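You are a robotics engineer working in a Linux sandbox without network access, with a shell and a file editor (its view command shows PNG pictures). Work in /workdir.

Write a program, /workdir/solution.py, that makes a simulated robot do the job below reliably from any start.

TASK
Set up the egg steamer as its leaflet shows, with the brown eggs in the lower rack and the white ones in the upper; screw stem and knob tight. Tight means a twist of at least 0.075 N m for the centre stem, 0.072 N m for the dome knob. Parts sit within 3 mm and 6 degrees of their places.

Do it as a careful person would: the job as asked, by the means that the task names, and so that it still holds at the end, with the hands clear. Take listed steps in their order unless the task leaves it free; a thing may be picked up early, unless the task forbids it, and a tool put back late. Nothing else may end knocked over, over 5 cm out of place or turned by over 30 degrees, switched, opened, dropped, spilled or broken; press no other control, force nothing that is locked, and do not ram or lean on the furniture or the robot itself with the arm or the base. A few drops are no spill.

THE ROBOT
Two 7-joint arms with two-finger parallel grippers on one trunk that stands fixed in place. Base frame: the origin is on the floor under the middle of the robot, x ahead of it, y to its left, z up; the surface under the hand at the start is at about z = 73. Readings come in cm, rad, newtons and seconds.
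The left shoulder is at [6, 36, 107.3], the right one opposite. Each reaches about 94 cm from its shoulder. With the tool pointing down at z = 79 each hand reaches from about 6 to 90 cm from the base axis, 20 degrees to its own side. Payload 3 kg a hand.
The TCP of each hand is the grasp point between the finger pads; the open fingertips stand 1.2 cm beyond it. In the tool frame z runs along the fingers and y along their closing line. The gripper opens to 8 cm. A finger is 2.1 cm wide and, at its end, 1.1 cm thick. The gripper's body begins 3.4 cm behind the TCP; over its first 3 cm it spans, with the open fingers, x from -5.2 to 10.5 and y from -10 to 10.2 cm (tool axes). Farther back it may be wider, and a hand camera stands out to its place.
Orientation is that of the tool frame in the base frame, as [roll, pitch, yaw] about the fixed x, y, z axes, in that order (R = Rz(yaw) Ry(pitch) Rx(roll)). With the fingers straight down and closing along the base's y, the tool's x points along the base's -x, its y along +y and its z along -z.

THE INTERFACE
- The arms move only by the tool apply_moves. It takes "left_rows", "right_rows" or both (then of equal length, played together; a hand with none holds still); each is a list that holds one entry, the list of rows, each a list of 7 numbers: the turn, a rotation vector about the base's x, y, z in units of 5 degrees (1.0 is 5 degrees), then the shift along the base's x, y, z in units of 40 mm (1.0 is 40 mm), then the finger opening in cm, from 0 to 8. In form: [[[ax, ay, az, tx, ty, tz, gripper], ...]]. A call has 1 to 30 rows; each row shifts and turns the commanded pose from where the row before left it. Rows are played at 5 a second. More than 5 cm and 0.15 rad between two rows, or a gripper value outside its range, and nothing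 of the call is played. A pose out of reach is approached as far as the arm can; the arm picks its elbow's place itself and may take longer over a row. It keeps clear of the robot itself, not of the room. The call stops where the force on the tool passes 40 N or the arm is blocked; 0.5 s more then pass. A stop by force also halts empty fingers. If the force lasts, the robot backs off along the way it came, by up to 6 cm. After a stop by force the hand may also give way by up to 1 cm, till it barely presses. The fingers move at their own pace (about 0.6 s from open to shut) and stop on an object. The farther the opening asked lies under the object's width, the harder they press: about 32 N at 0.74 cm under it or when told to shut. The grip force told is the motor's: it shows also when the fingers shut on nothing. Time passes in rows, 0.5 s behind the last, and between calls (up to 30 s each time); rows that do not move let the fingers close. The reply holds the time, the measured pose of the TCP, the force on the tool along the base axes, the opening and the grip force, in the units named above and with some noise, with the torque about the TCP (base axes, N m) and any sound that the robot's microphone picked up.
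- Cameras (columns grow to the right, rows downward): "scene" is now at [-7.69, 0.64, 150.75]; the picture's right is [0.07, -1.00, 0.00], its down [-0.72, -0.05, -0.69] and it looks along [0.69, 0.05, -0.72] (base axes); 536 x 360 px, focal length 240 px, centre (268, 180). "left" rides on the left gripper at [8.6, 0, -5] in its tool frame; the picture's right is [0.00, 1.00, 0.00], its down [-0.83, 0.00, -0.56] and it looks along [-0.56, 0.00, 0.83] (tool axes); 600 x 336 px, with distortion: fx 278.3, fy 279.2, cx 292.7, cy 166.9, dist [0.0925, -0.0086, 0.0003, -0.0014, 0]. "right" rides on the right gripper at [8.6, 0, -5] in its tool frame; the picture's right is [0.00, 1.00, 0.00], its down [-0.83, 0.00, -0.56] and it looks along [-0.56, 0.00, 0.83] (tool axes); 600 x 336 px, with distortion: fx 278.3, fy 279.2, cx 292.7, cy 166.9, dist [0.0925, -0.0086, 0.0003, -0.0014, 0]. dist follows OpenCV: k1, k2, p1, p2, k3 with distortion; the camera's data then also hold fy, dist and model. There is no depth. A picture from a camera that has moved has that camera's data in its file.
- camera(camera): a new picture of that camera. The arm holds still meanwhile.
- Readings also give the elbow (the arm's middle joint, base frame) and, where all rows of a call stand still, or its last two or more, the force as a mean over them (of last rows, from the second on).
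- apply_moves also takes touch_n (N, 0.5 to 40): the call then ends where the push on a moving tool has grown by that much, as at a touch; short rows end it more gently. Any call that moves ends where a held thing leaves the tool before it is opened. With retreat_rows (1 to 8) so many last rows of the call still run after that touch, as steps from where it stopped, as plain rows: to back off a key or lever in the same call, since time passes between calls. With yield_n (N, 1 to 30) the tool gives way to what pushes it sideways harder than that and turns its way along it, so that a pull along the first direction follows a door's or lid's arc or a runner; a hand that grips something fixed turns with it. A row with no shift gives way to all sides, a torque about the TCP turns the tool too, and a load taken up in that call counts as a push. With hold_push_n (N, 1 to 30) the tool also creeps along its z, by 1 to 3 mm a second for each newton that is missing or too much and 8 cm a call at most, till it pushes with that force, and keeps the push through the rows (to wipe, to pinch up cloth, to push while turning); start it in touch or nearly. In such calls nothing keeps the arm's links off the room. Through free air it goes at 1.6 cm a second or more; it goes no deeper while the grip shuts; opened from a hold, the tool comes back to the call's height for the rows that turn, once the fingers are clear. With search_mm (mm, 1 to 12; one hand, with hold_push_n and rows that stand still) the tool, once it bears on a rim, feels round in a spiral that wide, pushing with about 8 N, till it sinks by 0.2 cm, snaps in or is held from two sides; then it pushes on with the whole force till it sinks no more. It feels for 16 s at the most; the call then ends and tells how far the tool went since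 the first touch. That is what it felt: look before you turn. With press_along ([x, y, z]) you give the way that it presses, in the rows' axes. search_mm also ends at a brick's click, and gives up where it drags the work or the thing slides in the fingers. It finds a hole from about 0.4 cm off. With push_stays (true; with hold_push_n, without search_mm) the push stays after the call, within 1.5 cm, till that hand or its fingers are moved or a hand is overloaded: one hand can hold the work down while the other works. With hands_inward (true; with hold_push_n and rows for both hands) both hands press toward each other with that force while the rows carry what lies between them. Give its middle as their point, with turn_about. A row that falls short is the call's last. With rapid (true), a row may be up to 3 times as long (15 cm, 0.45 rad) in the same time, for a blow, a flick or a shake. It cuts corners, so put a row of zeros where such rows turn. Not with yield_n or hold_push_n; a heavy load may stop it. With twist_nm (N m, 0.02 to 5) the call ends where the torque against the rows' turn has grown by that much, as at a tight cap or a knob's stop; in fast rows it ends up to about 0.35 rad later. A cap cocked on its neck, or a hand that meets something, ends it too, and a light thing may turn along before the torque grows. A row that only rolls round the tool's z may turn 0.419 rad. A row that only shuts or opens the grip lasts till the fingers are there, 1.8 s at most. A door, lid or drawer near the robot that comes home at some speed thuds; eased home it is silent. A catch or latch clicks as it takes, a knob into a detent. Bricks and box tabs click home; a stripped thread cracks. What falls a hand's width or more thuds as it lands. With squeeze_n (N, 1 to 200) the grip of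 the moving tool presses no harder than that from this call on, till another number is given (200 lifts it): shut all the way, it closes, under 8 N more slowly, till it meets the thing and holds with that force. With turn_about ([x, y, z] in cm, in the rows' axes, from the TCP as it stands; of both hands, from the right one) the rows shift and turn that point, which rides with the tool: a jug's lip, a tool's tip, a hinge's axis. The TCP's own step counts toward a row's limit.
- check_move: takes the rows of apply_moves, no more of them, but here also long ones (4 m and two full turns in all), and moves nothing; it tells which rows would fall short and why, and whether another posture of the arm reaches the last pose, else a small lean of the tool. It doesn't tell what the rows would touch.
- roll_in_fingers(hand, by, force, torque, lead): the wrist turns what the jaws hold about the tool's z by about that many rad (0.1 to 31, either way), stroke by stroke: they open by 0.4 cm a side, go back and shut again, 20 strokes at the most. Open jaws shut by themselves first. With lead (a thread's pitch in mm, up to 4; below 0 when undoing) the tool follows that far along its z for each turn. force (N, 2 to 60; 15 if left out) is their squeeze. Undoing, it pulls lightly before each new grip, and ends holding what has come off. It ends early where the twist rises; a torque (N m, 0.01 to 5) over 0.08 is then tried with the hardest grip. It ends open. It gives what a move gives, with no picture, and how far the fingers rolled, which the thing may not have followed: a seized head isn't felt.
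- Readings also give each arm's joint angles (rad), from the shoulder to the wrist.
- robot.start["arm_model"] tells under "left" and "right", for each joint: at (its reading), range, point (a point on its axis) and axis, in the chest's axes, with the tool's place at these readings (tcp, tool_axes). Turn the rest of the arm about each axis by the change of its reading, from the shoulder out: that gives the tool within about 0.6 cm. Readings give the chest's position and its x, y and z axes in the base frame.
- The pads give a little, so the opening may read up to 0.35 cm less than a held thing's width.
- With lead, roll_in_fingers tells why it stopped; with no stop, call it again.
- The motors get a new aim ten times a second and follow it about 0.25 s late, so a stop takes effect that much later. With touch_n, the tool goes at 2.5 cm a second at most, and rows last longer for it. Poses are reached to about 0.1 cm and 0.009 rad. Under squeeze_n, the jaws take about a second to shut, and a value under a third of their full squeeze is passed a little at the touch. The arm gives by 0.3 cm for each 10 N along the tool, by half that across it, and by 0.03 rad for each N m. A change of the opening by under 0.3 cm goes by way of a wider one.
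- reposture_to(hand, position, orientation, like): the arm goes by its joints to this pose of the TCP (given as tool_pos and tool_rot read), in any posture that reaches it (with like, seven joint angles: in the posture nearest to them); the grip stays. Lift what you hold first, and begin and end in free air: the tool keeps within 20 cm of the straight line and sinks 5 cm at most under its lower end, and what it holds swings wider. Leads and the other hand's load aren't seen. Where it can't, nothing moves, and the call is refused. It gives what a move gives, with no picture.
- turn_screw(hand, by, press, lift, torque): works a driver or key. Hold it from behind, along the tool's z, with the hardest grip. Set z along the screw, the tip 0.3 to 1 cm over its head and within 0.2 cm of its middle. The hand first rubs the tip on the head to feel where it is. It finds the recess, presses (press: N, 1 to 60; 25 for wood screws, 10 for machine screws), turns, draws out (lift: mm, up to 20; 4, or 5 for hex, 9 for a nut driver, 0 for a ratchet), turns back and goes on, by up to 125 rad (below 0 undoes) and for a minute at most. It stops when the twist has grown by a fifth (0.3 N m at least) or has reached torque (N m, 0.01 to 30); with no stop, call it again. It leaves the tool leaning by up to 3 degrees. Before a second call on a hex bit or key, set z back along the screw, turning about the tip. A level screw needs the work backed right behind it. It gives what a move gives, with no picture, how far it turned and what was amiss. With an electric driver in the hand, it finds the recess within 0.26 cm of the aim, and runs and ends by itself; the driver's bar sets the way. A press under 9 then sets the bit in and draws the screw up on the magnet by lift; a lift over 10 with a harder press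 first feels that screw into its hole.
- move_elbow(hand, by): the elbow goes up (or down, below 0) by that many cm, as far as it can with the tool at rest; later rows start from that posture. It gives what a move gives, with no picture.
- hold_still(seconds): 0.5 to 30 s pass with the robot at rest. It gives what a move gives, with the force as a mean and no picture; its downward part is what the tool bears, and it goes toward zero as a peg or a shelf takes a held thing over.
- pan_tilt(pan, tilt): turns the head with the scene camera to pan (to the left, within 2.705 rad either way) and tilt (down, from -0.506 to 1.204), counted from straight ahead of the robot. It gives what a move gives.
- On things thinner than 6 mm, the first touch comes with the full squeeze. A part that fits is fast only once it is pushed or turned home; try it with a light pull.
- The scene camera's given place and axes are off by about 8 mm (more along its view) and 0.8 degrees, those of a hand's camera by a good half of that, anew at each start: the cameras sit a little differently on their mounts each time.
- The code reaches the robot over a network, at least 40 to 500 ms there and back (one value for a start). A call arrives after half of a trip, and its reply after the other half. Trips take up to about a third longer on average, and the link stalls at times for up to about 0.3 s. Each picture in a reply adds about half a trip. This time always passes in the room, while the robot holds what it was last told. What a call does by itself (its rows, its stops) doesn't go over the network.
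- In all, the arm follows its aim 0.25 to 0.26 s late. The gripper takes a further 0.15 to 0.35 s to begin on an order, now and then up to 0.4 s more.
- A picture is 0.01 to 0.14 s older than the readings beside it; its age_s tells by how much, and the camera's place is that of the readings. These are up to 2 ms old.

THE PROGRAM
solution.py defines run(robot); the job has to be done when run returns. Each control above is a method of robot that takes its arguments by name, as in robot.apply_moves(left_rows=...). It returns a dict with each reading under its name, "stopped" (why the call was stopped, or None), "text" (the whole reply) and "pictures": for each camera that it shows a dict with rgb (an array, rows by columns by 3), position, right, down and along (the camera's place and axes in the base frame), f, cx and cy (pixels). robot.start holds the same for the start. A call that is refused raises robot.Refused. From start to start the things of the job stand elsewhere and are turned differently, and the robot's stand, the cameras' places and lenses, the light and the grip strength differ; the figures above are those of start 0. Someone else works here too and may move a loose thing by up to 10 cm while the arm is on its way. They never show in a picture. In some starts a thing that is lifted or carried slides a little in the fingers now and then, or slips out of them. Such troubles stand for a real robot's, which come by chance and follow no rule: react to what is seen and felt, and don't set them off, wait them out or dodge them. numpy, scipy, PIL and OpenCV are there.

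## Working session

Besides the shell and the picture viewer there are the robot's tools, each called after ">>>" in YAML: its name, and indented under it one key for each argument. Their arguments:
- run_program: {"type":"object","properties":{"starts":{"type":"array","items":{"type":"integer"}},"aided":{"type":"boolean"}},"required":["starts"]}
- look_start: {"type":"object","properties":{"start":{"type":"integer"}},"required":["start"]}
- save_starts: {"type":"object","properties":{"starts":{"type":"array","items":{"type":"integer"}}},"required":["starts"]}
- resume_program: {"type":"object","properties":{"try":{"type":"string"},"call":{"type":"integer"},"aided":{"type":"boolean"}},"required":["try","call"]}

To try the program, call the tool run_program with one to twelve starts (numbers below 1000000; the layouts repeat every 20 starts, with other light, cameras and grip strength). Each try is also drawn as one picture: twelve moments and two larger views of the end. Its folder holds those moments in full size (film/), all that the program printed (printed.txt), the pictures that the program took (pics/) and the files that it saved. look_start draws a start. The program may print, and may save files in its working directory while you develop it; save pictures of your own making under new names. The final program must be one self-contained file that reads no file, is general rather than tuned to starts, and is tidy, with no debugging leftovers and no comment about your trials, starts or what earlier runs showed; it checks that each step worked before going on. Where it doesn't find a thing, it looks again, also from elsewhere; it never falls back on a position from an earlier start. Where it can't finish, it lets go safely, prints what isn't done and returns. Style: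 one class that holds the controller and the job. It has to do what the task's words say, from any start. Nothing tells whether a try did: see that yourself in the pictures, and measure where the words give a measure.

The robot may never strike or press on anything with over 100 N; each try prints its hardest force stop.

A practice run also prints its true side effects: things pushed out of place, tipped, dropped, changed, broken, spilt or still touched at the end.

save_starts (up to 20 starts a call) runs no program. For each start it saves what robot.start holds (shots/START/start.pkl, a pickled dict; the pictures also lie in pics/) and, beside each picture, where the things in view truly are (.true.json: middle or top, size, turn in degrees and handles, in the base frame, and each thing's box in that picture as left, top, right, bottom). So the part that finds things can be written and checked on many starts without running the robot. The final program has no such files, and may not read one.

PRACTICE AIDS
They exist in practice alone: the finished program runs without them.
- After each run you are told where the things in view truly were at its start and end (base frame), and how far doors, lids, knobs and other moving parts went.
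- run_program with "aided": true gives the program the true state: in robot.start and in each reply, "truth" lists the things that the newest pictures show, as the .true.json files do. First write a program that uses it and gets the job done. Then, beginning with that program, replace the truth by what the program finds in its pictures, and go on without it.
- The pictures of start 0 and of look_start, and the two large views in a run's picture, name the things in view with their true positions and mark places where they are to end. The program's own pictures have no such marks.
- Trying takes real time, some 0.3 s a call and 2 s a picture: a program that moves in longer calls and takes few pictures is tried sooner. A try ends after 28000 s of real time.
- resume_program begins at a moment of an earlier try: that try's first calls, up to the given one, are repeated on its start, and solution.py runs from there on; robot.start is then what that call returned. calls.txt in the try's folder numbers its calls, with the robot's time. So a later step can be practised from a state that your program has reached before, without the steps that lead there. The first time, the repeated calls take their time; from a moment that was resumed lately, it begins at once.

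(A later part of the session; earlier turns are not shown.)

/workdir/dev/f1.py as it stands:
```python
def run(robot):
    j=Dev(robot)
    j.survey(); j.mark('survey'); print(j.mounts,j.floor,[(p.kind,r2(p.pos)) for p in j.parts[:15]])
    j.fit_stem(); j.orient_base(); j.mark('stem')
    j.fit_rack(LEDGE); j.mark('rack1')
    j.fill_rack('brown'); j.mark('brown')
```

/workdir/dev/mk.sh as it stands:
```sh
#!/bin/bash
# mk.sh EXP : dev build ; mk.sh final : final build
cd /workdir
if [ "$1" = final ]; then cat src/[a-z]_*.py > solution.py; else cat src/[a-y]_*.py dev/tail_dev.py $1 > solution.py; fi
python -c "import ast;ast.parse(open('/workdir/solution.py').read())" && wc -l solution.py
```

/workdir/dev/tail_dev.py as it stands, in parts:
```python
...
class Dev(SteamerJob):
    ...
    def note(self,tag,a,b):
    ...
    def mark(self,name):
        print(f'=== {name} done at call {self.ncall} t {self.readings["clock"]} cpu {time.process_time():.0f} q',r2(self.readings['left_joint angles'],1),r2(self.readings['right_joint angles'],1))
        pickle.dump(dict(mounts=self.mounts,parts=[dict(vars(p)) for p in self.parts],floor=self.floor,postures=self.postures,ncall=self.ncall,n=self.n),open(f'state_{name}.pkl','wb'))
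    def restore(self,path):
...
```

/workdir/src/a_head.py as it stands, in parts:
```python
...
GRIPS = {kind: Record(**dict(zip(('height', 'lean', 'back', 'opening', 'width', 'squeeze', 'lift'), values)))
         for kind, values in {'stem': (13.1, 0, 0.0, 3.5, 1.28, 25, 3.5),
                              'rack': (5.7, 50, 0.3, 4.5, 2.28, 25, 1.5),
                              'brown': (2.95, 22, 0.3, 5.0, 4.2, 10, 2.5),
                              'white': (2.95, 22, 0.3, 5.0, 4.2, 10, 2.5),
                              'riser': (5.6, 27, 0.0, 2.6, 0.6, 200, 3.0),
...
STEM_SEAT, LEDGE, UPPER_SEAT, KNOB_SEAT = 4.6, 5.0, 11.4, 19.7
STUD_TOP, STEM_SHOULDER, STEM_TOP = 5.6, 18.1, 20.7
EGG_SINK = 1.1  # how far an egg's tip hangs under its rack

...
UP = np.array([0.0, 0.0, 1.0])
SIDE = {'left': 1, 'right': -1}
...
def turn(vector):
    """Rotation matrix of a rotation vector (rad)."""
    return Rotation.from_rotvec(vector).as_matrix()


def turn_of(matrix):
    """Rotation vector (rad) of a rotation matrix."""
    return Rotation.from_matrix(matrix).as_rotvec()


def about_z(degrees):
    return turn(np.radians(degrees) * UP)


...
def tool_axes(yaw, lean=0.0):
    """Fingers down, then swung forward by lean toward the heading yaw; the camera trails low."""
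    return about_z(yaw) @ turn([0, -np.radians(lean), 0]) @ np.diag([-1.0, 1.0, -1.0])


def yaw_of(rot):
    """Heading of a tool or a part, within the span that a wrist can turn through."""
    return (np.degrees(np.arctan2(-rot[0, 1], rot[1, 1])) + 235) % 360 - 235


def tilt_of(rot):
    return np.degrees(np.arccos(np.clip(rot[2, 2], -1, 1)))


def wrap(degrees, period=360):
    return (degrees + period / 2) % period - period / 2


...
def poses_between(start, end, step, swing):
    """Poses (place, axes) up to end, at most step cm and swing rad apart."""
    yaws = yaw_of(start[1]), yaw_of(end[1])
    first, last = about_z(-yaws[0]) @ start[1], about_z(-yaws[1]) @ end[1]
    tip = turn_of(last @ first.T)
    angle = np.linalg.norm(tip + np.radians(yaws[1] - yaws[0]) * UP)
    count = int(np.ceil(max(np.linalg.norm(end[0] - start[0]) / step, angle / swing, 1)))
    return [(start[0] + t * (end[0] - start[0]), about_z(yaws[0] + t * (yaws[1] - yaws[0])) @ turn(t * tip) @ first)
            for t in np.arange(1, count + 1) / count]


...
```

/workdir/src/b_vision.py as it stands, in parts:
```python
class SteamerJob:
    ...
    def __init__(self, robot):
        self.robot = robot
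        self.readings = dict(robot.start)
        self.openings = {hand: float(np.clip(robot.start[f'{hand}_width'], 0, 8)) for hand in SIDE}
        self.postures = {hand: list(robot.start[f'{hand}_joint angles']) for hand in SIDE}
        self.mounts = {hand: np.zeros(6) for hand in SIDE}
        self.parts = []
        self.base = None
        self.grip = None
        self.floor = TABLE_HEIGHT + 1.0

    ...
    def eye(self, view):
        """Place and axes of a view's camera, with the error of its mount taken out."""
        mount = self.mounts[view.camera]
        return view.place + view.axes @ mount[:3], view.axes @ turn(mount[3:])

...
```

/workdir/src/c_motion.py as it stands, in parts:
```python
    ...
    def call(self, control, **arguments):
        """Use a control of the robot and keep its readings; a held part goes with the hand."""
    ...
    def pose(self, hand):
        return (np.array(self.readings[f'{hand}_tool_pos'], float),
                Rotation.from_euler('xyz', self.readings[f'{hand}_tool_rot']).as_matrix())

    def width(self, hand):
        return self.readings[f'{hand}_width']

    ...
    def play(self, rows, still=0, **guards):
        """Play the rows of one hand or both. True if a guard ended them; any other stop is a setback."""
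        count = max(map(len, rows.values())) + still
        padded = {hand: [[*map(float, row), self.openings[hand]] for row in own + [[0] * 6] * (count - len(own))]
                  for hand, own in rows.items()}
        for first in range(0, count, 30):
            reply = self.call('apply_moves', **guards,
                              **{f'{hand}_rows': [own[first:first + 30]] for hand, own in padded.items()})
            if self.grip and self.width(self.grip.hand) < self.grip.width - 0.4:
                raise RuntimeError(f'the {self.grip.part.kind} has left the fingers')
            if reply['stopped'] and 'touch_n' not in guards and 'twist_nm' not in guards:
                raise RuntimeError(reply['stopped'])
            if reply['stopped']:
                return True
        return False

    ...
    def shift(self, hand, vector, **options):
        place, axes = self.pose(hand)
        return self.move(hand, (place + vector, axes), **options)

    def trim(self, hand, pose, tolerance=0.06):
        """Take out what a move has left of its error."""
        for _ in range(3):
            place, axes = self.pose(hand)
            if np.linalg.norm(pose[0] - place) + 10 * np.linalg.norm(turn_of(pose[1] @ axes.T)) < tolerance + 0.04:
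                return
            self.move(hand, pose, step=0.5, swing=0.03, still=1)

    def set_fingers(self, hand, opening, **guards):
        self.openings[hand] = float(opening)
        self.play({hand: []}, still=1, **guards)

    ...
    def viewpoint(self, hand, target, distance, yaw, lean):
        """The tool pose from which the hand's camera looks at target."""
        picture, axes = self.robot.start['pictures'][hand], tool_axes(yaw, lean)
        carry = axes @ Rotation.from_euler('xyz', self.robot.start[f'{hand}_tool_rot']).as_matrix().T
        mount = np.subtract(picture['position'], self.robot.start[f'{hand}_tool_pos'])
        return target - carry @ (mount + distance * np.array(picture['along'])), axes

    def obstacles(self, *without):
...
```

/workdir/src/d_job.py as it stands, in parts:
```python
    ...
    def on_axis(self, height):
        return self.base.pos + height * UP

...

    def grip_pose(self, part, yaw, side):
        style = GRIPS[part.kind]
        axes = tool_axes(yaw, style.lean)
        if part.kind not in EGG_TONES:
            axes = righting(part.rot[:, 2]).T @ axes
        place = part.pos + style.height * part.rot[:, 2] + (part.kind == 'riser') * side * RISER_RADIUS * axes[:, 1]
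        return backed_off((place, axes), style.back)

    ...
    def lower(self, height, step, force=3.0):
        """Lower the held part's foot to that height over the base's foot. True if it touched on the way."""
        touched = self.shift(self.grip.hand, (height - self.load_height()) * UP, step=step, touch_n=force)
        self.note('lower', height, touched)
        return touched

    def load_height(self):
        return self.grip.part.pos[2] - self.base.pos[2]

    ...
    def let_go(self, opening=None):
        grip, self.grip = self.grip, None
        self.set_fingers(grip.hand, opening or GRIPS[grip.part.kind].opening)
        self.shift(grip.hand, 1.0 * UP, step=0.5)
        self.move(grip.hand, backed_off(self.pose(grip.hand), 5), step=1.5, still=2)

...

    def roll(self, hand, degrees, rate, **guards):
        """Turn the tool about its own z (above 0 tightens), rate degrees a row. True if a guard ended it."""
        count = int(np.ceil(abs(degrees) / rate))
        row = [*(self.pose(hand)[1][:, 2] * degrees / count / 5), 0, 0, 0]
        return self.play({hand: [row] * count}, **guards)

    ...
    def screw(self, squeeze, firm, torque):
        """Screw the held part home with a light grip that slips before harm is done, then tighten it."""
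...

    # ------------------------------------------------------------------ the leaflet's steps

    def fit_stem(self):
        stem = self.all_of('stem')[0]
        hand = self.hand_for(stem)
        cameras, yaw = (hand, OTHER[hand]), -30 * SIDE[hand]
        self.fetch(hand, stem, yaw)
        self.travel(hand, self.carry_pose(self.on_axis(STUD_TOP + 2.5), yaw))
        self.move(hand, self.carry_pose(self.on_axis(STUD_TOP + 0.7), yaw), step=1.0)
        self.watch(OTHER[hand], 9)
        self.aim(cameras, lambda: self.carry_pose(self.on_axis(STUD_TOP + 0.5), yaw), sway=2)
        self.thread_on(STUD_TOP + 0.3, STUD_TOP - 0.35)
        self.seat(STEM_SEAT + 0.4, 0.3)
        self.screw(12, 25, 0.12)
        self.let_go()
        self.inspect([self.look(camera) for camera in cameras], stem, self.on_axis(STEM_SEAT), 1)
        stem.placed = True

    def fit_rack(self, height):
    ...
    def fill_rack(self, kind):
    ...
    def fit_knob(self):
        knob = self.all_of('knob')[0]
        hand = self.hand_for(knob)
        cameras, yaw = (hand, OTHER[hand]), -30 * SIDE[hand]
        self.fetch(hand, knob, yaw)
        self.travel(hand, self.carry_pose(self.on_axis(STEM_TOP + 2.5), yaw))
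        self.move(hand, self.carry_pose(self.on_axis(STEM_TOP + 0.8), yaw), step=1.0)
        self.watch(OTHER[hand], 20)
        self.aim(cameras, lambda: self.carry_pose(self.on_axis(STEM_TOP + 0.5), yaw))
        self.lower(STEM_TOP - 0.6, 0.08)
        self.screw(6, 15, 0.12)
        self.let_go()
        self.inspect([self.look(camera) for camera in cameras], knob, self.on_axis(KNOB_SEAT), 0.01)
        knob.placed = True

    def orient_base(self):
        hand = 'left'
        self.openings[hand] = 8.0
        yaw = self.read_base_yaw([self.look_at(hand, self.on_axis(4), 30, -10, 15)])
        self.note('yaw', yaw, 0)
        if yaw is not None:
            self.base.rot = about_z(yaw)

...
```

```bash
cd /workdir; python - <<'E'
import re
def sub(path, old, new, cnt=1):
    s=open(path).read(); assert s.count(old)>=1,(path,old); open(path,'w').write(s.replace(old,new) if cnt==0 else s.replace(old,new,cnt))
sub('src/a_head.py','''    yaws = yaw_of(start[1]), yaw_of(end[1])
    first, last = about_z(-yaws[0]) @ start[1], about_z(-yaws[1]) @ end[1]
    tip = turn_of(last @ first.T)
    angle = np.linalg.norm(tip + np.radians(yaws[1] - yaws[0]) * UP)
    count = int(np.ceil(max(np.linalg.norm(end[0] - start[0]) / step, angle / swing, 1)))
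    return [(start[0] + t * (end[0] - start[0]), about_z(yaws[0] + t * (yaws[1] - yaws[0])) @ turn(t * tip) @ first)
            for t in np.arange(1, count + 1) / count]
''','''    slew = wrap(yaw_of(end[1]) - yaw_of(start[1]))
    if abs(slew) > 45:
        slew = yaw_of(end[1]) - yaw_of(start[1])
    tip = turn_of(about_z(-slew) @ end[1] @ start[1].T)
    angle = np.linalg.norm(tip + np.radians(slew) * UP)
    count = int(np.ceil(max(np.linalg.norm(end[0] - start[0]) / step, angle / swing, 1)))
    return [(start[0] + t * (end[0] - start[0]), about_z(t * slew) @ turn(t * tip) @ start[1])
            for t in np.arange(1, count + 1) / count]
''')
sub('src/b_vision.py','''        self.mounts = {hand: np.zeros(6) for hand in SIDE}
''','''        self.wrist_ranges = {hand: robot.start['arm_model'][hand]['range'][6] for hand in SIDE}
        self.sights = {hand: np.array([picture['position'] - self.pose(hand)[0], picture['along']]) @ self.pose(hand)[1]
                       for hand, picture in robot.start['pictures'].items() if hand in SIDE}
        self.mounts = {hand: np.zeros(6) for hand in SIDE}
''')
sub('src/c_motion.py','''        picture, axes = self.robot.start['pictures'][hand], tool_axes(yaw, lean)
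        carry = axes @ Rotation.from_euler('xyz', self.robot.start[f'{hand}_tool_rot']).as_matrix().T
        mount = np.subtract(picture['position'], self.robot.start[f'{hand}_tool_pos'])
        return target - carry @ (mount + distance * np.array(picture['along'])), axes
''','''        (mount, along), axes = self.sights[hand], tool_axes(yaw, lean)
        return target - axes @ (mount + distance * along), axes
''')
sub('src/c_motion.py','''            if reply['stopped'] and 'touch_n' not in guards''','''            if 'out of reach' in reply['text']:
                raise RuntimeError('a pose is out of reach')
            if reply['stopped'] and 'touch_n' not in guards''')
s=open('src/d_job.py').read()
a=s.index('    def roll(self'); b=s.index("    # ------------------------------------------------------------------ the leaflet's steps")
s=s[:a]+'''    def wrist_room(self, hand, sense):
        """How many degrees the wrist can still roll; sense 1 tightens and -1 undoes."""
        (low, high), angle = self.wrist_ranges[hand], self.readings[f'{hand}_joint angles'][6]
        return max(np.degrees(angle - low if sense * SIDE[hand] > 0 else high - angle) - 12, 0)

    def roll(self, hand, degrees, rate=23.5, **guards):
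        """Turn the tool about its own z (above 0 tightens), rate degrees a row. True if a guard ended it."""
        count = max(int(np.ceil(abs(degrees) / rate)), 1)
        row = [*(self.pose(hand)[1][:, 2] * degrees / count / 5), 0, 0, 0]
        return self.play({hand: [row] * count}, **guards)

    def twist(self, hand):
        """The torque (N m) against tightening, as the mean of several readings."""
        return np.mean([self.call('hold_still', seconds=0.5)[f'{hand}_moment'][2] for _ in range(6)])

    def wind_back(self, hand, part, squeeze):
        """Let go of a threaded part, turn the wrist back by whole sixths of a turn and take hold again."""
        self.set_fingers(hand, GRIPS[part.kind].width + 1.0)
        self.roll(hand, -60 * (self.wrist_room(hand, -1) // 60))
        self.trim(hand, self.grip_pose(part, yaw_of(self.pose(hand)[1])))
        self.set_fingers(hand, 0, squeeze_n=squeeze)
        if abs(self.width(hand) - GRIPS[part.kind].width) > 0.4:
            raise RuntimeError(f'the fingers did not shut on the {part.kind}')

    def start_thread(self, light):
        """Turn the held part onto its thread, and make sure by a light pull that the thread has taken."""
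        hand, part = self.grip.hand, self.grip.part
        self.set_fingers(hand, 0, squeeze_n=light)
        self.roll(hand, -self.wrist_room(hand, -1))
        self.lower(self.load_height() - 0.3, 0.08, 2.0)
        stopped = self.roll(hand, self.wrist_room(hand, 1), 15, twist_nm=0.06)
        self.note('first', stopped, 0)
        height = self.load_height()
        if not self.shift(hand, 0.4 * UP, step=0.06, touch_n=2):
            raise RuntimeError(f'the thread of the {part.kind} has not taken')
        self.note('pull', height, 0)
        part.pos, part.rot = self.on_axis(height), np.eye(3)
        self.grip = None

    def screw_home(self, hand, part, seat, light, firm):
        """Run a part down with a light grip that slips before harm is done, then tighten it by measure."""
        for stroke in range(16):
            self.wind_back(hand, part, light)
            self.note('grip', stroke, 0)
            sweep = self.wrist_room(hand, 1)
            stopped = self.roll(hand, sweep, 20, twist_nm=0.05, **self.extra(stroke))
            self.note('stroke', sweep, stopped)
            part.pos[2] = max(part.pos[2] - PITCH * sweep / 360, self.on_axis(seat)[2])
            if stopped:
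                break
        self.note('twist', self.twist(hand), 0)
        self.wind_back(hand, part, firm)
        for _ in range(12):
            twist = self.twist(hand)
            self.note('twist', twist, 0)
            if twist > TIGHT:
                break
            stopped = self.roll(hand, 20, 1.0, twist_nm=TIGHT + 0.02 - max(twist, 0))
            self.note('slow', 0, stopped)
        self.set_fingers(hand, GRIPS[part.kind].opening)
        self.shift(hand, 6 * UP, step=1.5)
        self.roll(hand, yaw_of(self.pose(hand)[1]) + 30 * SIDE[hand], still=2)

    def extra(self, stroke):
        return {'yield_n': 1.5} if stroke % 4 in (1, 2) else {}

'''+s[b:]
s=s.replace('''        self.screw(12, 25, 0.12)
        self.let_go()
''','''        self.start_thread(12)
        self.screw_home(hand, stem, STEM_SEAT, 12, 30)
''').replace('''        self.screw(6, 15, 0.12)
        self.let_go()
''','''        self.start_thread(6)
        self.screw_home(hand, knob, KNOB_SEAT, 6, 15)
''').replace("def grip_pose(self, part, yaw, side):","def grip_pose(self, part, yaw, side=0):")
open('src/d_job.py','w').write(s)
sub('src/a_head.py',"EGG_SINK = 1.1 ","PITCH = 0.1  # of both threads\nTIGHT = 0.105  # N m: a safe margin over the twist that is asked for\nEGG_SINK = 1.1 ")
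s=open('dev/tail_dev.py').read()
a=s.index("        pickle.dump(dict(mounts=self.mounts,parts=[dict(vars(p)) for p in self.parts],floor=self.floor,postures")
s=s[:a]+'''        d={k:v for k,v in vars(self).items() if k not in('robot','truth')}
        d['readings']={k:v for k,v in d['readings'].items() if k not in('pictures','truth')}
        pickle.dump(d,open(f'state_{name}.pkl','wb'))
def begin(robot):
    if STATE is None: return Dev(robot)
    j=Dev.__new__(Dev); j.__dict__.update(pickle.loads(STATE)); j.robot=robot; j.readings.update(robot.start); return j
'''
open('dev/tail_dev.py','w').write(s)
open('dev/mk.sh','w').write('''#!/bin/bash
# mk.sh EXP [STATE.pkl] : dev build ; mk.sh final : final build
cd /workdir
if [ "$1" = final ]; then cat src/[a-z]_*.py > solution.py; else cat src/[a-y]_*.py dev/tail_dev.py $1 > solution.py
if [ -n "$2" ]; then python -c "print('STATE=',repr(open('$2','rb').read()))" >> solution.py; else echo "STATE=None" >> solution.py; fi; fi
python -c "import ast;ast.parse(open('/workdir/solution.py').read())" && wc -l solution.py
''')
open('dev/f1.py','w').write('''def run(robot):
    j=begin(robot)
    steps=[('survey',j.survey),('stem',lambda:(j.fit_stem(),j.orient_base())),('rack1',lambda:j.fit_rack(LEDGE)),('brown',lambda:j.fill_rack('brown')),
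           ('riser',j.fit_riser),('rack2',lambda:j.fit_rack(UPPER_SEAT)),('white',lambda:j.fill_rack('white')),('dome',j.fit_dome),('knob',j.fit_knob)]
    for k,(name,step) in enumerate(steps):
        if k<getattr(j,'next',0): continue
        step(); j.next=k+1; j.mark(name)
''')
E
dev/mk.sh dev/f1.py; python - <<'E'
import sys; sys.path.insert(0,'/workdir')
import numpy as np, solution as S
a=(np.zeros(3),S.tool_axes(-115,22)); b=(np.ones(3),S.tool_axes(60,50))
P=S.poses_between(a,b,4,.13); print(len(P),[round(S.yaw_of(p[1])) for p in P],np.abs(P[-1][1]-b[1]).max(), max(np.linalg.norm(S.turn_of(q[1]@p[1].T)) for p,q in zip([a]+P,P)))
print([round(180-S.tilt_of(p[1])) for p in P])
E
```

```text
1188 solution.py
24 [-108, -100, -93, -86, -79, -71, -64, -57, -49, -42, -35, -28, -20, -13, -6, 2, 9, 16, 24, 31, 38, 45, 53, 60] 3.3306690738754696e-16 0.12888009959271865
[23, 24, 26, 27, 28, 29, 30, 31, 32, 34, 35, 36, 37, 38, 40, 41, 42, 43, 44, 45, 46, 48, 49, 50]
```

>>> run_program:
  starts: [5]
  aided: true

```text
start 5: the program crashed; ended at 296 s after 199 calls; force stops 0; side effects: steamer stem is still touched; steamer rack1 is still touched; picture: runs/021_start5/film.png
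truly, at the start (base frame, cm): steamer base middle [69.0, 4.5, 77.0], turned -90.0 degrees; egg rack middle [72.4, -28.3, 77.4], turned -90.0 degrees; brown egg middle [53.5, -8.9, 77.4], turned -90.0 degrees; brown egg middle [60.5, -8.9, 77.4], turned -90.0 degrees; brown egg middle [67.5, -8.9, 77.4], turned -90.0 degrees; brown egg middle [74.5, -8.9, 77.4], turned -90.0 degrees; egg rack middle [55.6, -28.3, 77.4], turned -90.0 degrees; white egg middle [53.5, -15.7, 77.4], turned -90.0 degrees; white egg middle [60.5, -15.7, 77.4], turned -90.0 degrees; white egg middle [67.5, -15.7, 77.4], turned -90.0 degrees; white egg middle [74.5, -15.7, 77.4], turned -90.0 degrees; riser ring middle [72.6, 36.0, 77.7], turned -90.0 degrees; steamer dome middle [55.4, 36.0, 78.3], turned -90.0 degrees; centre stem middle [70.0, 19.5, 82.5], turned -90.0 degrees; dome knob middle [59.0, 19.5, 75.2], turned -90.0 degrees; pulp egg holder middle [64.0, -12.3, 75.1], turned -90.0 degrees
truly, at the end (base frame, cm): steamer base middle [69.1, 4.5, 77.0], turned -93.0 degrees; egg rack middle [72.4, -28.3, 77.4], turned -90.0 degrees; brown egg middle [53.5, -8.9, 77.4], turned -90.0 degrees; brown egg middle [60.5, -8.9, 77.4], turned -90.0 degrees; brown egg middle [67.5, -8.9, 77.4], turned -90.0 degrees; brown egg middle [74.5, -8.9, 77.4], turned -90.0 degrees; egg rack middle [69.0, 4.5, 82.8], turned -94.0 degrees; white egg middle [53.5, -15.7, 77.4], turned -90.0 degrees; white egg middle [60.5, -15.7, 77.4], turned -90.0 degrees; white egg middle [67.5, -15.7, 77.4], turned -90.0 degrees; white egg middle [74.5, -15.7, 77.4], turned -90.0 degrees; riser ring middle [72.6, 36.0, 77.7], turned -90.0 degrees; steamer dome middle [55.4, 36.0, 78.3], turned -90.0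 degrees; centre stem middle [69.1, 4.5, 86.9], turned -92.0 degrees; dome knob middle [59.0, 19.5, 75.2], turned -90.0 degrees; slate grey board middle [64.0, 4.5, 73.6], turned -90.0 degrees
 now the measured one']
[166 v15 t242] slow 0.0 True  p [69.02, 4.54, 92.16] yaw 10 F [-0.6, -0.4, 0.7] Mz -0.04 w 1.28 21.3
[171 v17 t246] inspect stem d [0.04, 0.04, 0.01] tilt 0.1 yaw -0 sh 0.86/210 err[-0.0, 0.1, -0.0] T(tilt 0 yaw -2 foot 78.8) | base [69.12, 4.53, 74.24] err[0.0, 0.0, 0.1] T(tilt 0 yaw -3 foot 74.2)
[173 v18 t249] yaw -4.0 0  p [56.0, 6.93, 95.1] yaw -10 F [-0.2, -1.2, 0.0] Mz 0.0 w 7.95 0.1
=== stem done at call 173 t 248.7 cpu 21 q [0.5, 0.2, 0.1, 2.3, -0.2, 0.5, 0.5] [0.1, 0.1, 0.3, 2.2, 0.5, 0.6, -1.2]
[176 v19 t254] there rack d [0.03, 0.03, -0.04] tilt 0.1 yaw 0 sh 0.57/608 err[0.1, 0.1, -0.0] T(tilt 0 yaw 0 foot 74.2) | base err[0.1, 0.1, 0.0] T(tilt 0 yaw 0 foot 74.2) 
[186 v21 t272] load rack d [-0.02, 0.03, -0.09] tilt 0.2 yaw -4 sh 0.46/1191 err[0.0, 0.1, -0.0] T(tilt 0 yaw -4 foot 96.3) | base [69.07, 4.5, 74.23] 0.91
[191 v23 t276] load rack d [-0.03, -0.06, -0.02] tilt 0.3 yaw -4 sh 0.51/1194 err[0.0, 0.1, -0.0] T(tilt 0 yaw -4 foot 95.5) | base [69.07, 4.51, 74.23] 0.90
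[195 v23 t283] lower 20.0 False h 19.91 p [68.93, 4.39, 100.07] yaw 43 F [-0.4, 0.2, -0.6] Mz 0.02 w 2.27 20.8
[196 v23 t285] lower 18.3 False h 18.43 p [68.91, 4.38, 98.59] yaw 43 F [0.4, 0.0, -1.0] Mz 0.03 w 2.27 20.9
[197 v23 t288] lower 16.8 False h 16.63 p [68.94, 4.44, 96.79] yaw 43 F [-0.7, -0.2, -0.3] Mz -0.02 w 2.27 21.0
[198 v23 t294] lower 5.6 False h 5.76 p [68.89, 4.43, 85.92] yaw 43 F [-0.7, 0.8, 0.2] Mz 0.03 w 2.27 20.8
[199 v23 t296] lower 4.7 True h 5.33 p [68.91, 4.41, 85.49] yaw 43 F [-0.1, 0.2, 0.0] Mz 0.02 w 2.27 21.3
Traceback (most recent call last):
  File "solution.py", line 1187, in run
    step(); j.next=k+1; j.mark(name)
    ~~~~^^
  File "solution.py", line 1183, in <lambda>
    steps=[('survey',j.survey),('stem',lambda:(j.fit_stem(),j.orient_base())),('rack1',lambda:j.fit_rack(LEDGE)),('brown',lambda:j.fill_rack('brown')),
                                                                                              ~~~~~~~~~~^^^^^^^
  File "solution.py", line 1038, in fit_rack
    self.seat(height, 0.3)
    ~~~~~~~~~^^^^^^^^^^^^^
  File "solution.py", line 920, in seat
    raise RuntimeError(f'the {self.grip.part.kind} stands {self.load_height() - height:.1f} cm high')
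RuntimeError: the rack stands 0.3 cm high
```

```bash
cd /workdir; cat runs/021_start5/printed.txt | cut -c1-260 | head -90
```

```text
=== survey done at call 18 t 14.9 cpu 20 q [0.4, 0.0, 0.1, 2.3, -0.1, 0.7, 1.0] [0.0, -0.1, 0.2, 2.5, 0.1, 0.7, -0.3]
[20 v13 t36] there stem d [0.05, -0.0, 0.12] tilt 0.0 yaw 0 sh 0.85/110 err[0.0, 0.0, 0.2] T(tilt 0 yaw 0 foot 74.5) | base err[-0.0, 0.0, 0.1] T(tilt 0 yaw 0 foot 74.5) 
[30 v15 t51] load stem d [0.01, -0.03, -0.03] tilt 0.5 yaw 0 sh 0.80/163 err[-0.1, 0.1, 0.0] T(tilt 0 yaw 0 foot 80.6) | base [69.06, 4.52, 74.23] 0.76
[34 v15 t57] lower 5.15 False h 5.14 p [69.18, 4.32, 92.45] yaw -30 F [-0.3, 0.6, -1.0] Mz 0.01 w 1.29 20.4
[35 v15 t58] lower 4.7 True h 5.04 p [69.15, 4.38, 92.35] yaw -30 F [-2.9, 2.2, 0.2] Mz -0.01 w 1.29 21.4
[38 v15 t62] lower 4.841 True h 5.15 p [69.16, 4.45, 92.46] yaw 77 F [-2.2, 3.6, 0.7] Mz -0.01 w 1.34 11.0
[39 v15 t68] first 0.0 0 h 5.18 p [69.13, 4.38, 92.49] yaw -220 F [-2.3, 1.8, 1.0] Mz 0.01 w 1.34 11.3
[40 v15 t70] pull 5.18 0 h 5.16 p [69.03, 4.44, 92.47] yaw -220 F [-2.3, 2.5, -0.7] Mz -0.01 w 1.34 11.6
[45 v15 t78] grip 0.0 0  p [69.03, 4.58, 92.47] yaw 21 F [-1.3, 2.3, -0.2] Mz 0.0 w 1.29 10.8
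[46 v15 t82] stroke 243.811 False  p [68.99, 4.5, 92.46] yaw -223 F [1.7, 1.9, -0.5] Mz 0.0 w 1.29 10.9
[52 v15 t91] grip 1.0 0  p [69.04, 4.58, 92.42] yaw 17 F [-0.3, 2.8, -0.6] Mz -0.02 w 1.32 12.8
[53 v15 t94] stroke 240.774 False  p [69.02, 4.6, 92.37] yaw -223 F [-0.3, 0.3, -0.6] Mz 0.0 w 1.32 11.9
[59 v15 t103] grip 2.0 0  p [69.01, 4.53, 92.3] yaw 17 F [-2.3, 3.0, 0.8] Mz -0.02 w 1.29 11.2
[60 v15 t107] stroke 240.201 False  p [69.06, 4.57, 92.25] yaw -223 F [0.6, -0.1, -1.4] Mz -0.02 w 1.29 11.1
[65 v15 t115] grip 3.0 0  p [69.01, 4.56, 92.3] yaw 17 F [-0.2, 0.4, 0.3] Mz -0.01 w 1.29 12.3
[66 v15 t118] stroke 240.774 False  p [69.05, 4.51, 92.26] yaw -223 F [2.5, 0.8, 0.0] Mz 0.0 w 1.29 12.2
[71 v15 t127] grip 4.0 0  p [69.07, 4.54, 92.23] yaw 17 F [0.4, -0.2, 0.6] Mz -0.02 w 1.31 12.8
   ! 72 apply_moves ['stopped in row 11 (left hand): the torque grew by the amount asked; the commanded pose is now the measured one']
[72 v15 t130] stroke 240.488 True  p [69.14, 4.57, 92.22] yaw -155 F [0.5, -1.2, 0.8] Mz 0.01 w 1.32 12.3
[78 v15 t137] twist 0.022 0  p [69.12, 4.56, 92.22] yaw -155 F [0.5, 0.5, 0.3] Mz -0.02 w 1.31 11.7
[88 v15 t150] twist -0.003 0  p [69.05, 4.53, 92.17] yaw 25 F [0.0, 0.6, 0.3] Mz 0.01 w 1.28 20.6
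   ! 89 apply_moves ['stopped in row 9 (left hand): the torque grew by the amount asked; the commanded pose is now the measured one']
[89 v15 t153] slow 0.0 True  p [69.03, 4.54, 92.17] yaw 18 F [0.3, -0.4, 0.4] Mz -0.07 w 1.28 20.9
[95 v15 t160] twist -0.045 0  p [69.03, 4.54, 92.17] yaw 18 F [1.1, -0.2, 0.7] Mz -0.03 w 1.28 21.0
   ! 96 apply_moves ['stopped in row 3 (left hand): the torque grew by the amount asked; the commanded pose is now the measured one']
[96 v15 t161] slow 0.0 True  p [69.02, 4.53, 92.17] yaw 17 F [-0.2, 0.4, 0.1] Mz -0.08 w 1.28 21.0
[102 v15 t168] twist -0.037 0  p [69.02, 4.53, 92.17] yaw 17 F [0.0, -1.3, 0.0] Mz -0.01 w 1.28 21.0
   ! 103 apply_moves ['stopped in row 3 (left hand): the torque grew by the amount asked; the commanded pose is now the measured one']
[103 v15 t169] slow 0.0 True  p [69.02, 4.53, 92.17] yaw 16 F [0.7, 0.7, 0.1] Mz -0.03 w 1.28 20.9
[109 v15 t176] twist -0.057 0  p [69.02, 4.53, 92.17] yaw 16 F [0.8, -0.4, 0.3] Mz -0.05 w 1.28 20.9
   ! 110 apply_moves ['stopped in row 3 (left hand): the torque grew by the amount asked; the commanded pose is now the measured one']
[110 v15 t177] slow 0.0 True  p [69.03, 4.54, 92.17] yaw 15 F [0.5, -0.5, 0.6] Mz -0.06 w 1.28 20.9
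[116 v15 t184] twist -0.008 0  p [69.03, 4.54, 92.17] yaw 15 F [0.7, 0.0, 0.0] Mz 0.0 w 1.28 21.0
   ! 117 apply_moves ['stopped in row 3 (left hand): the torque grew by the amount asked; the commanded pose is now the measured one']
[117 v15 t186] slow 0.0 True  p [69.03, 4.54, 92.17] yaw 15 F [0.3, 0.6, 0.5] Mz 0.04 w 1.28 20.2
[123 v15 t192] twist 0.043 0  p [69.03, 4.54, 92.17] yaw 15 F [0.1, 0.6, 0.6] Mz 0.04 w 1.28 20.8
   ! 124 apply_moves ['stopped in row 2 (left hand): the torque grew by the amount asked; the commanded pose is now the measured one']
[124 v15 t193] slow 0.0 True  p [69.03, 4.54, 92.17] yaw 14 F [0.6, 0.3, -0.4] Mz -0.09 w 1.28 21.1
[130 v15 t200] twist -0.045 0  p [69.03, 4.54, 92.17] yaw 14 F [-0.3, -1.6, -0.3] Mz -0.05 w 1.27 20.6
   ! 131 apply_moves ['stopped in row 3 (left hand): the torque grew by the amount asked; the commanded pose is now the measured one']
[131 v15 t202] slow 0.0 True  p [69.03, 4.54, 92.17] yaw 13 F [0.1, 0.3, 0.5] Mz -0.05 w 1.29 21.0
[137 v15 t208] twist -0.005 0  p [69.03, 4.54, 92.17] yaw 13 F [-0.8, -0.2, -0.3] Mz 0.0 w 1.28 20.4
   ! 138 apply_moves ['stopped in row 3 (left hand): the torque grew by the amount asked; the commanded pose is now the measured one']
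[138 v15 t210] slow 0.0 True  p [69.03, 4.54, 92.17] yaw 13 F [0.1, -1.0, -0.5] Mz -0.04 w 1.27 21.4
[144 v15 t216] twist -0.052 0  p [69.03, 4.54, 92.17] yaw 13 F [-0.1, -0.6, 0.1] Mz -0.04 w 1.27 20.8
   ! 145 apply_moves ['stopped in row 3 (left hand): the torque grew by the amount asked; the commanded pose is now the measured one']
[145 v15 t218] slow 0.0 True  p [69.03, 4.54, 92.17] yaw 12 F [0.0, -0.7, -0.1] Mz -0.02 w 1.27 21.3
[151 v15 t224] twist -0.032 0  p [69.03, 4.54, 92.17] yaw 12 F [0.4, -0.2, -0.5] Mz 0.0 w 1.27 21.0
   ! 152 apply_moves ['stopped in row 3 (left hand): the torque grew by the amount asked; the commanded pose is now the measured one']
[152 v15 t226] slow 0.0 True  p [69.03, 4.54, 92.17] yaw 11 F [0.7, 0.0, -0.3] Mz -0.1 w 1.27 21.0
[158 v15 t232] twist -0.058 0  p [69.03, 4.54, 92.16] yaw 11 F [0.1, 0.2, -0.4] Mz -0.07 w 1.28 20.9
   ! 159 apply_moves ['stopped in row 3 (left hand): the torque grew by the amount asked; the commanded pose is now the measured one']
[159 v15 t234] slow 0.0 True  p [69.02, 4.54, 92.16] yaw 10 F [0.5, 0.0, 0.4] Mz -0.05 w 1.28 20.8
[165 v15 t241] twist -0.04 0  p [69.02, 4.54, 92.16] yaw 10 F [0.1, -0.2, -0.1] Mz -0.05 w 1.28 21.5
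   ! 166 apply_moves ['stopped in row 3 (left hand): the torque grew by the amount asked; the commanded pose is now the measured one']
[166 v15 t242] slow 0.0 True  p [69.02, 4.54, 92.16] yaw 10 F [-0.6, -0.4, 0.7] Mz -0.04 w 1.28 21.3
[171 v17 t246] inspect stem d [0.04, 0.04, 0.01] tilt 0.1 yaw -0 sh 0.86/210 err[-0.0, 0.1, -0.0] T(tilt 0 yaw -2 foot 78.8) | base [69.12, 4.53, 74.24] err[0.0, 0.0, 0.1] T(tilt 0 yaw -3 foot 74.2)
[173 v18 t249] yaw -4.0 0  p [56.0, 6.93, 95.1] yaw -10 F [-0.2, -1.2, 0.0] Mz 0.0 w 7.95 0.1
=== stem done at call 173 t 248.7 cpu 21 q [0.5, 0.2, 0.1, 2.3, -0.2, 0.5, 0.5] [0.1, 0.1, 0.3, 2.2, 0.5, 0.6, -1.2]
[176 v19 t254] there rack d [0.03, 0.03, -0.04] tilt 0.1 yaw 0 sh 0.57/608 err[0.1, 0.1, -0.0] T(tilt 0 yaw 0 foot 74.2) | base err[0.1, 0.1, 0.0] T(tilt 0 yaw 0 foot 74.2) 
[186 v21 t272] load rack d [-0.02, 0.03, -0.09] tilt 0.2 yaw -4 sh 0.46/1191 err[0.0, 0.1, -0.0] T(tilt 0 yaw -4 foot 96.3) | base [69.07, 4.5, 74.23] 0.91
[191 v23 t276] load rack d [-0.03, -0.06, -0.02] tilt 0.3 yaw -4 sh 0.51/1194 err[0.0, 0.1, -0.0] T(tilt 0 yaw -4 foot 95.5) | base [69.07, 4.51, 74.23] 0.90
[195 v23 t283] lower 20.0 False h 19.91 p [68.93, 4.39, 100.07] yaw 43 F [-0.4, 0.2, -0.6] Mz 0.02 w 2.27 20.8
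[196 v23 t285] lower 18.3 False h 18.43 p [68.91, 4.38, 98.59] yaw 43 F [0.4, 0.0, -1.0] Mz 0.03 w 2.27 20.9
[197 v23 t288] lower 16.8 False h 16.63 p [68.94, 4.44, 96.79] yaw 43 F [-0.7, -0.2, -0.3] Mz -0.02 w 2.27 21.0
[198 v23 t294] lower 5.6 False h 5.76 p [68.89, 4.43, 85.92] yaw 43 F [-0.7, 0.8, 0.2] Mz 0.03 w 2.27 20.8
[199 v23 t296] lower 4.7 True h 5.33 p [68.91, 4.41, 85.49] yaw 43 F [-0.1, 0.2, 0.0] Mz 0.02 w 2.27 21.3
Traceback (most recent call last):
  File "solution.py", line 1187, in run
    step(); j.next=k+1; j.mark(name)
    ~~~~^^
  File "solution.py", line 1183, in <lambda>
    steps=[('survey',j.survey),('stem',lambda:(j.fit_stem(),j.orient_base())),('rack1',lambda:j.fit_rack(LEDGE)),('brown',lambda:j.fill_rack('brown')),
                                                                                              ~~~~~~~~~~^^^^^^^
  File "solution.py", line 1038, in fit_rack
    self.seat(height, 0.3)
    ~~~~~~~~~^^^^^^^^^^^^^
  File "solution.py", line 920, in seat
    raise RuntimeError(f'the {self.grip.part.kind} stands {self.load_height() - height:.1f} cm high')
RuntimeError: the rack stands 0.3 cm high
```

View /workdir/runs/021_start5/film.png

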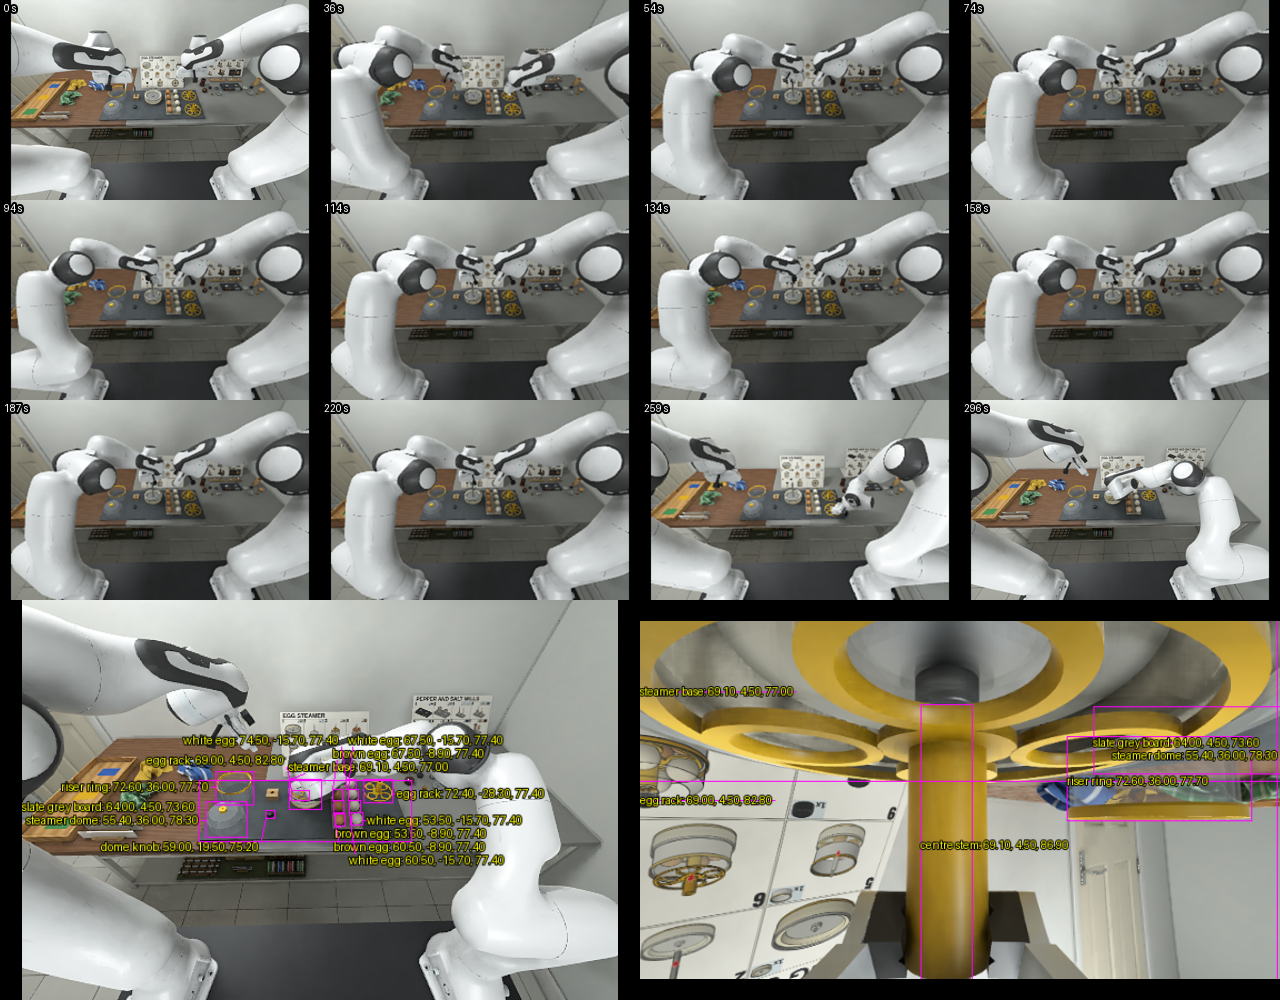

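```bash
cd /workdir; ls runs/021_start5 runs/021_start5/film; cat dev/off.py; cat dev/mont.py; grep -n "lower\|rack" runs/008_start0/printed.txt | cut -c1-220 | tail -30
```

```text
runs/021_start5:
calls.txt
film
film.png
pics
printed.txt
solution.py
state_stem.pkl
state_survey.pkl
v001.pkl
v002.pkl
v003.pkl
v004.pkl
v005.pkl
v006.pkl
v007.pkl
v008.pkl
v009.pkl
v010.pkl
v011.pkl
v012.pkl
v013.pkl
v014.pkl
v015.pkl
v016.pkl
v017.pkl
v018.pkl
v019.pkl
v020.pkl
v021.pkl
v022.pkl
v023.pkl

runs/021_start5/film:
00_0s.png
01_36s.png
02_54s.png
03_74s.png
04_94s.png
05_114s.png
06_134s.png
07_158s.png
08_187s.png
09_220s.png
10_259s.png
11_296s.png
"""offline helpers"""
import pickle,glob,json,sys,time,numpy as np,cv2
src=''.join(open(f).read() for f in sorted(glob.glob('/workdir/src/[a-y]_*.py')))
exec(compile(src,'src','exec'))
np.set_printoptions(precision=3,suppress=True,linewidth=200)
def job():
    j=SteamerJob.__new__(SteamerJob); j.mounts={c:np.zeros(6) for c in('left','right','scene')}; return j
def hands_of(l):
    return {h:(np.array(l[h+'_tool_pos'],float),Rotation.from_euler('xyz',l[h+'_tool_rot']).as_matrix(),l[h+'_width']) for h in('left','right')}
def load(j,f):
    d=pickle.load(open(f,'rb')); hs=hands_of(d['last']); pos=np.array(d['pic']['position'])
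    cam=d.get('camera') or ('scene' if pos[2]>140 else min(hs,key=lambda h:np.linalg.norm(hs[h][0]+hs[h][1]@[8.6,0,-5]-pos)))
    v=j.make_view(cam,d['pic'],hs); v.rgb=d['pic']['rgb']; v.name=f.split('/')[-1]; v.data=d; return v
KIND={'steamer base':'base','egg rack':'rack','brown egg':'brown','white egg':'white','riser ring':'riser','steamer dome':'dome','centre stem':'stem','dome knob':'knob'}
def layout():
    P=[new_part('base',[69,4.5,74.2]),new_part('stem',[70,19.5,74.5]),new_part('knob',[59,19.5,74.2]),new_part('riser',[72.6,36,74.2]),new_part('dome',[55.4,36,74.2]),new_part('rack',[55.6,-28.3,74.2]),new_part('rack',[72.4,-28.3,74.2])]
    O=[new_part('holder',[70,19.5,74.2])]
    for k,y in(('brown',-8.9),('white',-15.7)):
        for x in(53.5,60.5,67.5,74.5): P.append(new_part(k,[x,y,74.6])); O.append(new_part('cup',[x,y,74.2]))
    return P,O
def draw(j,v,parts,others=(),sc=2,reach=2):
    im=cv2.resize(np.ascontiguousarray(v.rgb[:,:,::-1]),None,fx=sc,fy=sc,interpolation=cv2.INTER_CUBIC)
    for p in parts:
        if p.kind in('cup','holder'): continue
        P,px,n,t=j.visible_outline(v,p,list(parts)+list(others))
        if not len(P): continue
        g,s=j.find_edges(v,px,n,t,reach)
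        for q,gg,ss in zip(px,g,s):
            col=(255,0,255) if ss==0 else (0,255,0) if abs(gg)<.9 else (0,0,255)
            cv2.circle(im,tuple(np.rint(((q+.5)*sc-.5)*16).astype(int)),14,col,-1,cv2.LINE_AA,4)
    if v.camera!='scene': im=np.ascontiguousarray(im[::-1,::-1])
    cv2.putText(im,v.name,(4,14),0,.5,(0,0,255),1)
    return im
def mont(ims,cols=2,out='/workdir/dev/v.png'):
    H=max(i.shape[0] for i in ims);W=max(i.shape[1] for i in ims)
    ims=[np.pad(i,((0,H-i.shape[0]),(0,W-i.shape[1]),(0,0))) for i in ims]
    while len(ims)%cols: ims.append(ims[0]*0)
    cv2.imwrite(out,np.vstack([np.hstack(ims[i:i+cols]) for i in range(0,len(ims),cols)]))
def tilt(p): return np.degrees(np.arccos(np.clip(p.rot[2,2],-1,1)))
def yaw(p): return np.degrees(np.arctan2(p.rot[1,0],p.rot[0,0]))
def truth_parts(T):
    out=[]
    for t in T:
        k=KIND.get(t['name'])
        if k:
            p=new_part(k,t['centre'][:2]+[t['foot_top_z'][0]],t['yaw']+90); p.t=t; out.append(p)
    return out
def views_of(j,d): return [load(j,f) for f in sorted(glob.glob(f'/workdir/runs/{d}/v*.pkl'))]
def job():
    j=SteamerJob.__new__(SteamerJob); j.mounts={c:np.zeros(6) for c in('left','right','scene')}; j.parts=[]; j.floor=74.0; j.grip=None; j.base=None; return j
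import sys,cv2,numpy as np,pickle
# usage: mont.py out scale cols files...
out,sc,cols=sys.argv[1],float(sys.argv[2]),int(sys.argv[3])
ims=[]
for f in sys.argv[4:]:
    crop=None
    if ':' in f: f,c=f.split(':'); crop=[int(x) for x in c.split(',')]
    im=pickle.load(open(f,'rb'))['pic']['rgb'][:,:,::-1] if f.endswith('pkl') else cv2.imread(f)
    if im.shape[:2]==(336,600): im=im[::-1,::-1]
    if crop: im=im[crop[1]:crop[3],crop[0]:crop[2]]
    im=cv2.resize(im,None,fx=sc,fy=sc,interpolation=cv2.INTER_CUBIC)
    cv2.putText(im,f.split('/')[-1],(4,14),0,0.5,(0,0,255),1)
    ims.append(im)
H=max(i.shape[0] for i in ims);W=max(i.shape[1] for i in ims)
ims=[np.pad(i,((0,H-i.shape[0]),(0,W-i.shape[1]),(0,0))) for i in ims]
while len(ims)%cols: ims.append(ims[0]*0)
cv2.imwrite(out,np.vstack([np.hstack(ims[i:i+cols]) for i in range(0,len(ims),cols)]))
5:    T egg rack [72.4, -28.3, 77.4] yaw -90.0 tilt 0 [74.2, 80.6]
6:    T egg rack [55.6, -28.3, 77.4] yaw -90.0 tilt 0 [74.2, 80.6]
9:    T egg rack [72.4, -28.3, 77.4] yaw -90.0 tilt 0 [74.2, 80.6]
10:    T egg rack [55.5, -28.2, 99.4] yaw -90.0 tilt 0 [96.2, 102.6]
13:    T egg rack [72.4, -28.3, 77.4] yaw -90.0 tilt 0 [74.2, 80.6]
14:    T egg rack [69.0, 4.5, 99.4] yaw -90.0 tilt 0 [96.2, 102.6]
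18:    T egg rack [72.4, -28.3, 77.4] yaw -90.0 tilt 0 [74.2, 80.6]
19:    T egg rack [69.1, 4.6, 94.9] yaw -90.0 tilt 0 [91.7, 98.2]
23:    T egg rack [72.4, -28.3, 77.4] yaw -90.0 tilt 0 [74.2, 80.6]
24:    T egg rack [69.0, 4.6, 84.0] yaw -90.0 tilt 0 [80.7, 87.2]
29:    T egg rack [72.4, -28.3, 77.4] yaw -90.0 tilt 0 [74.2, 80.6]
30:    T egg rack [69.0, 4.5, 82.4] yaw -90.0 tilt 0 [79.2, 85.6]
```

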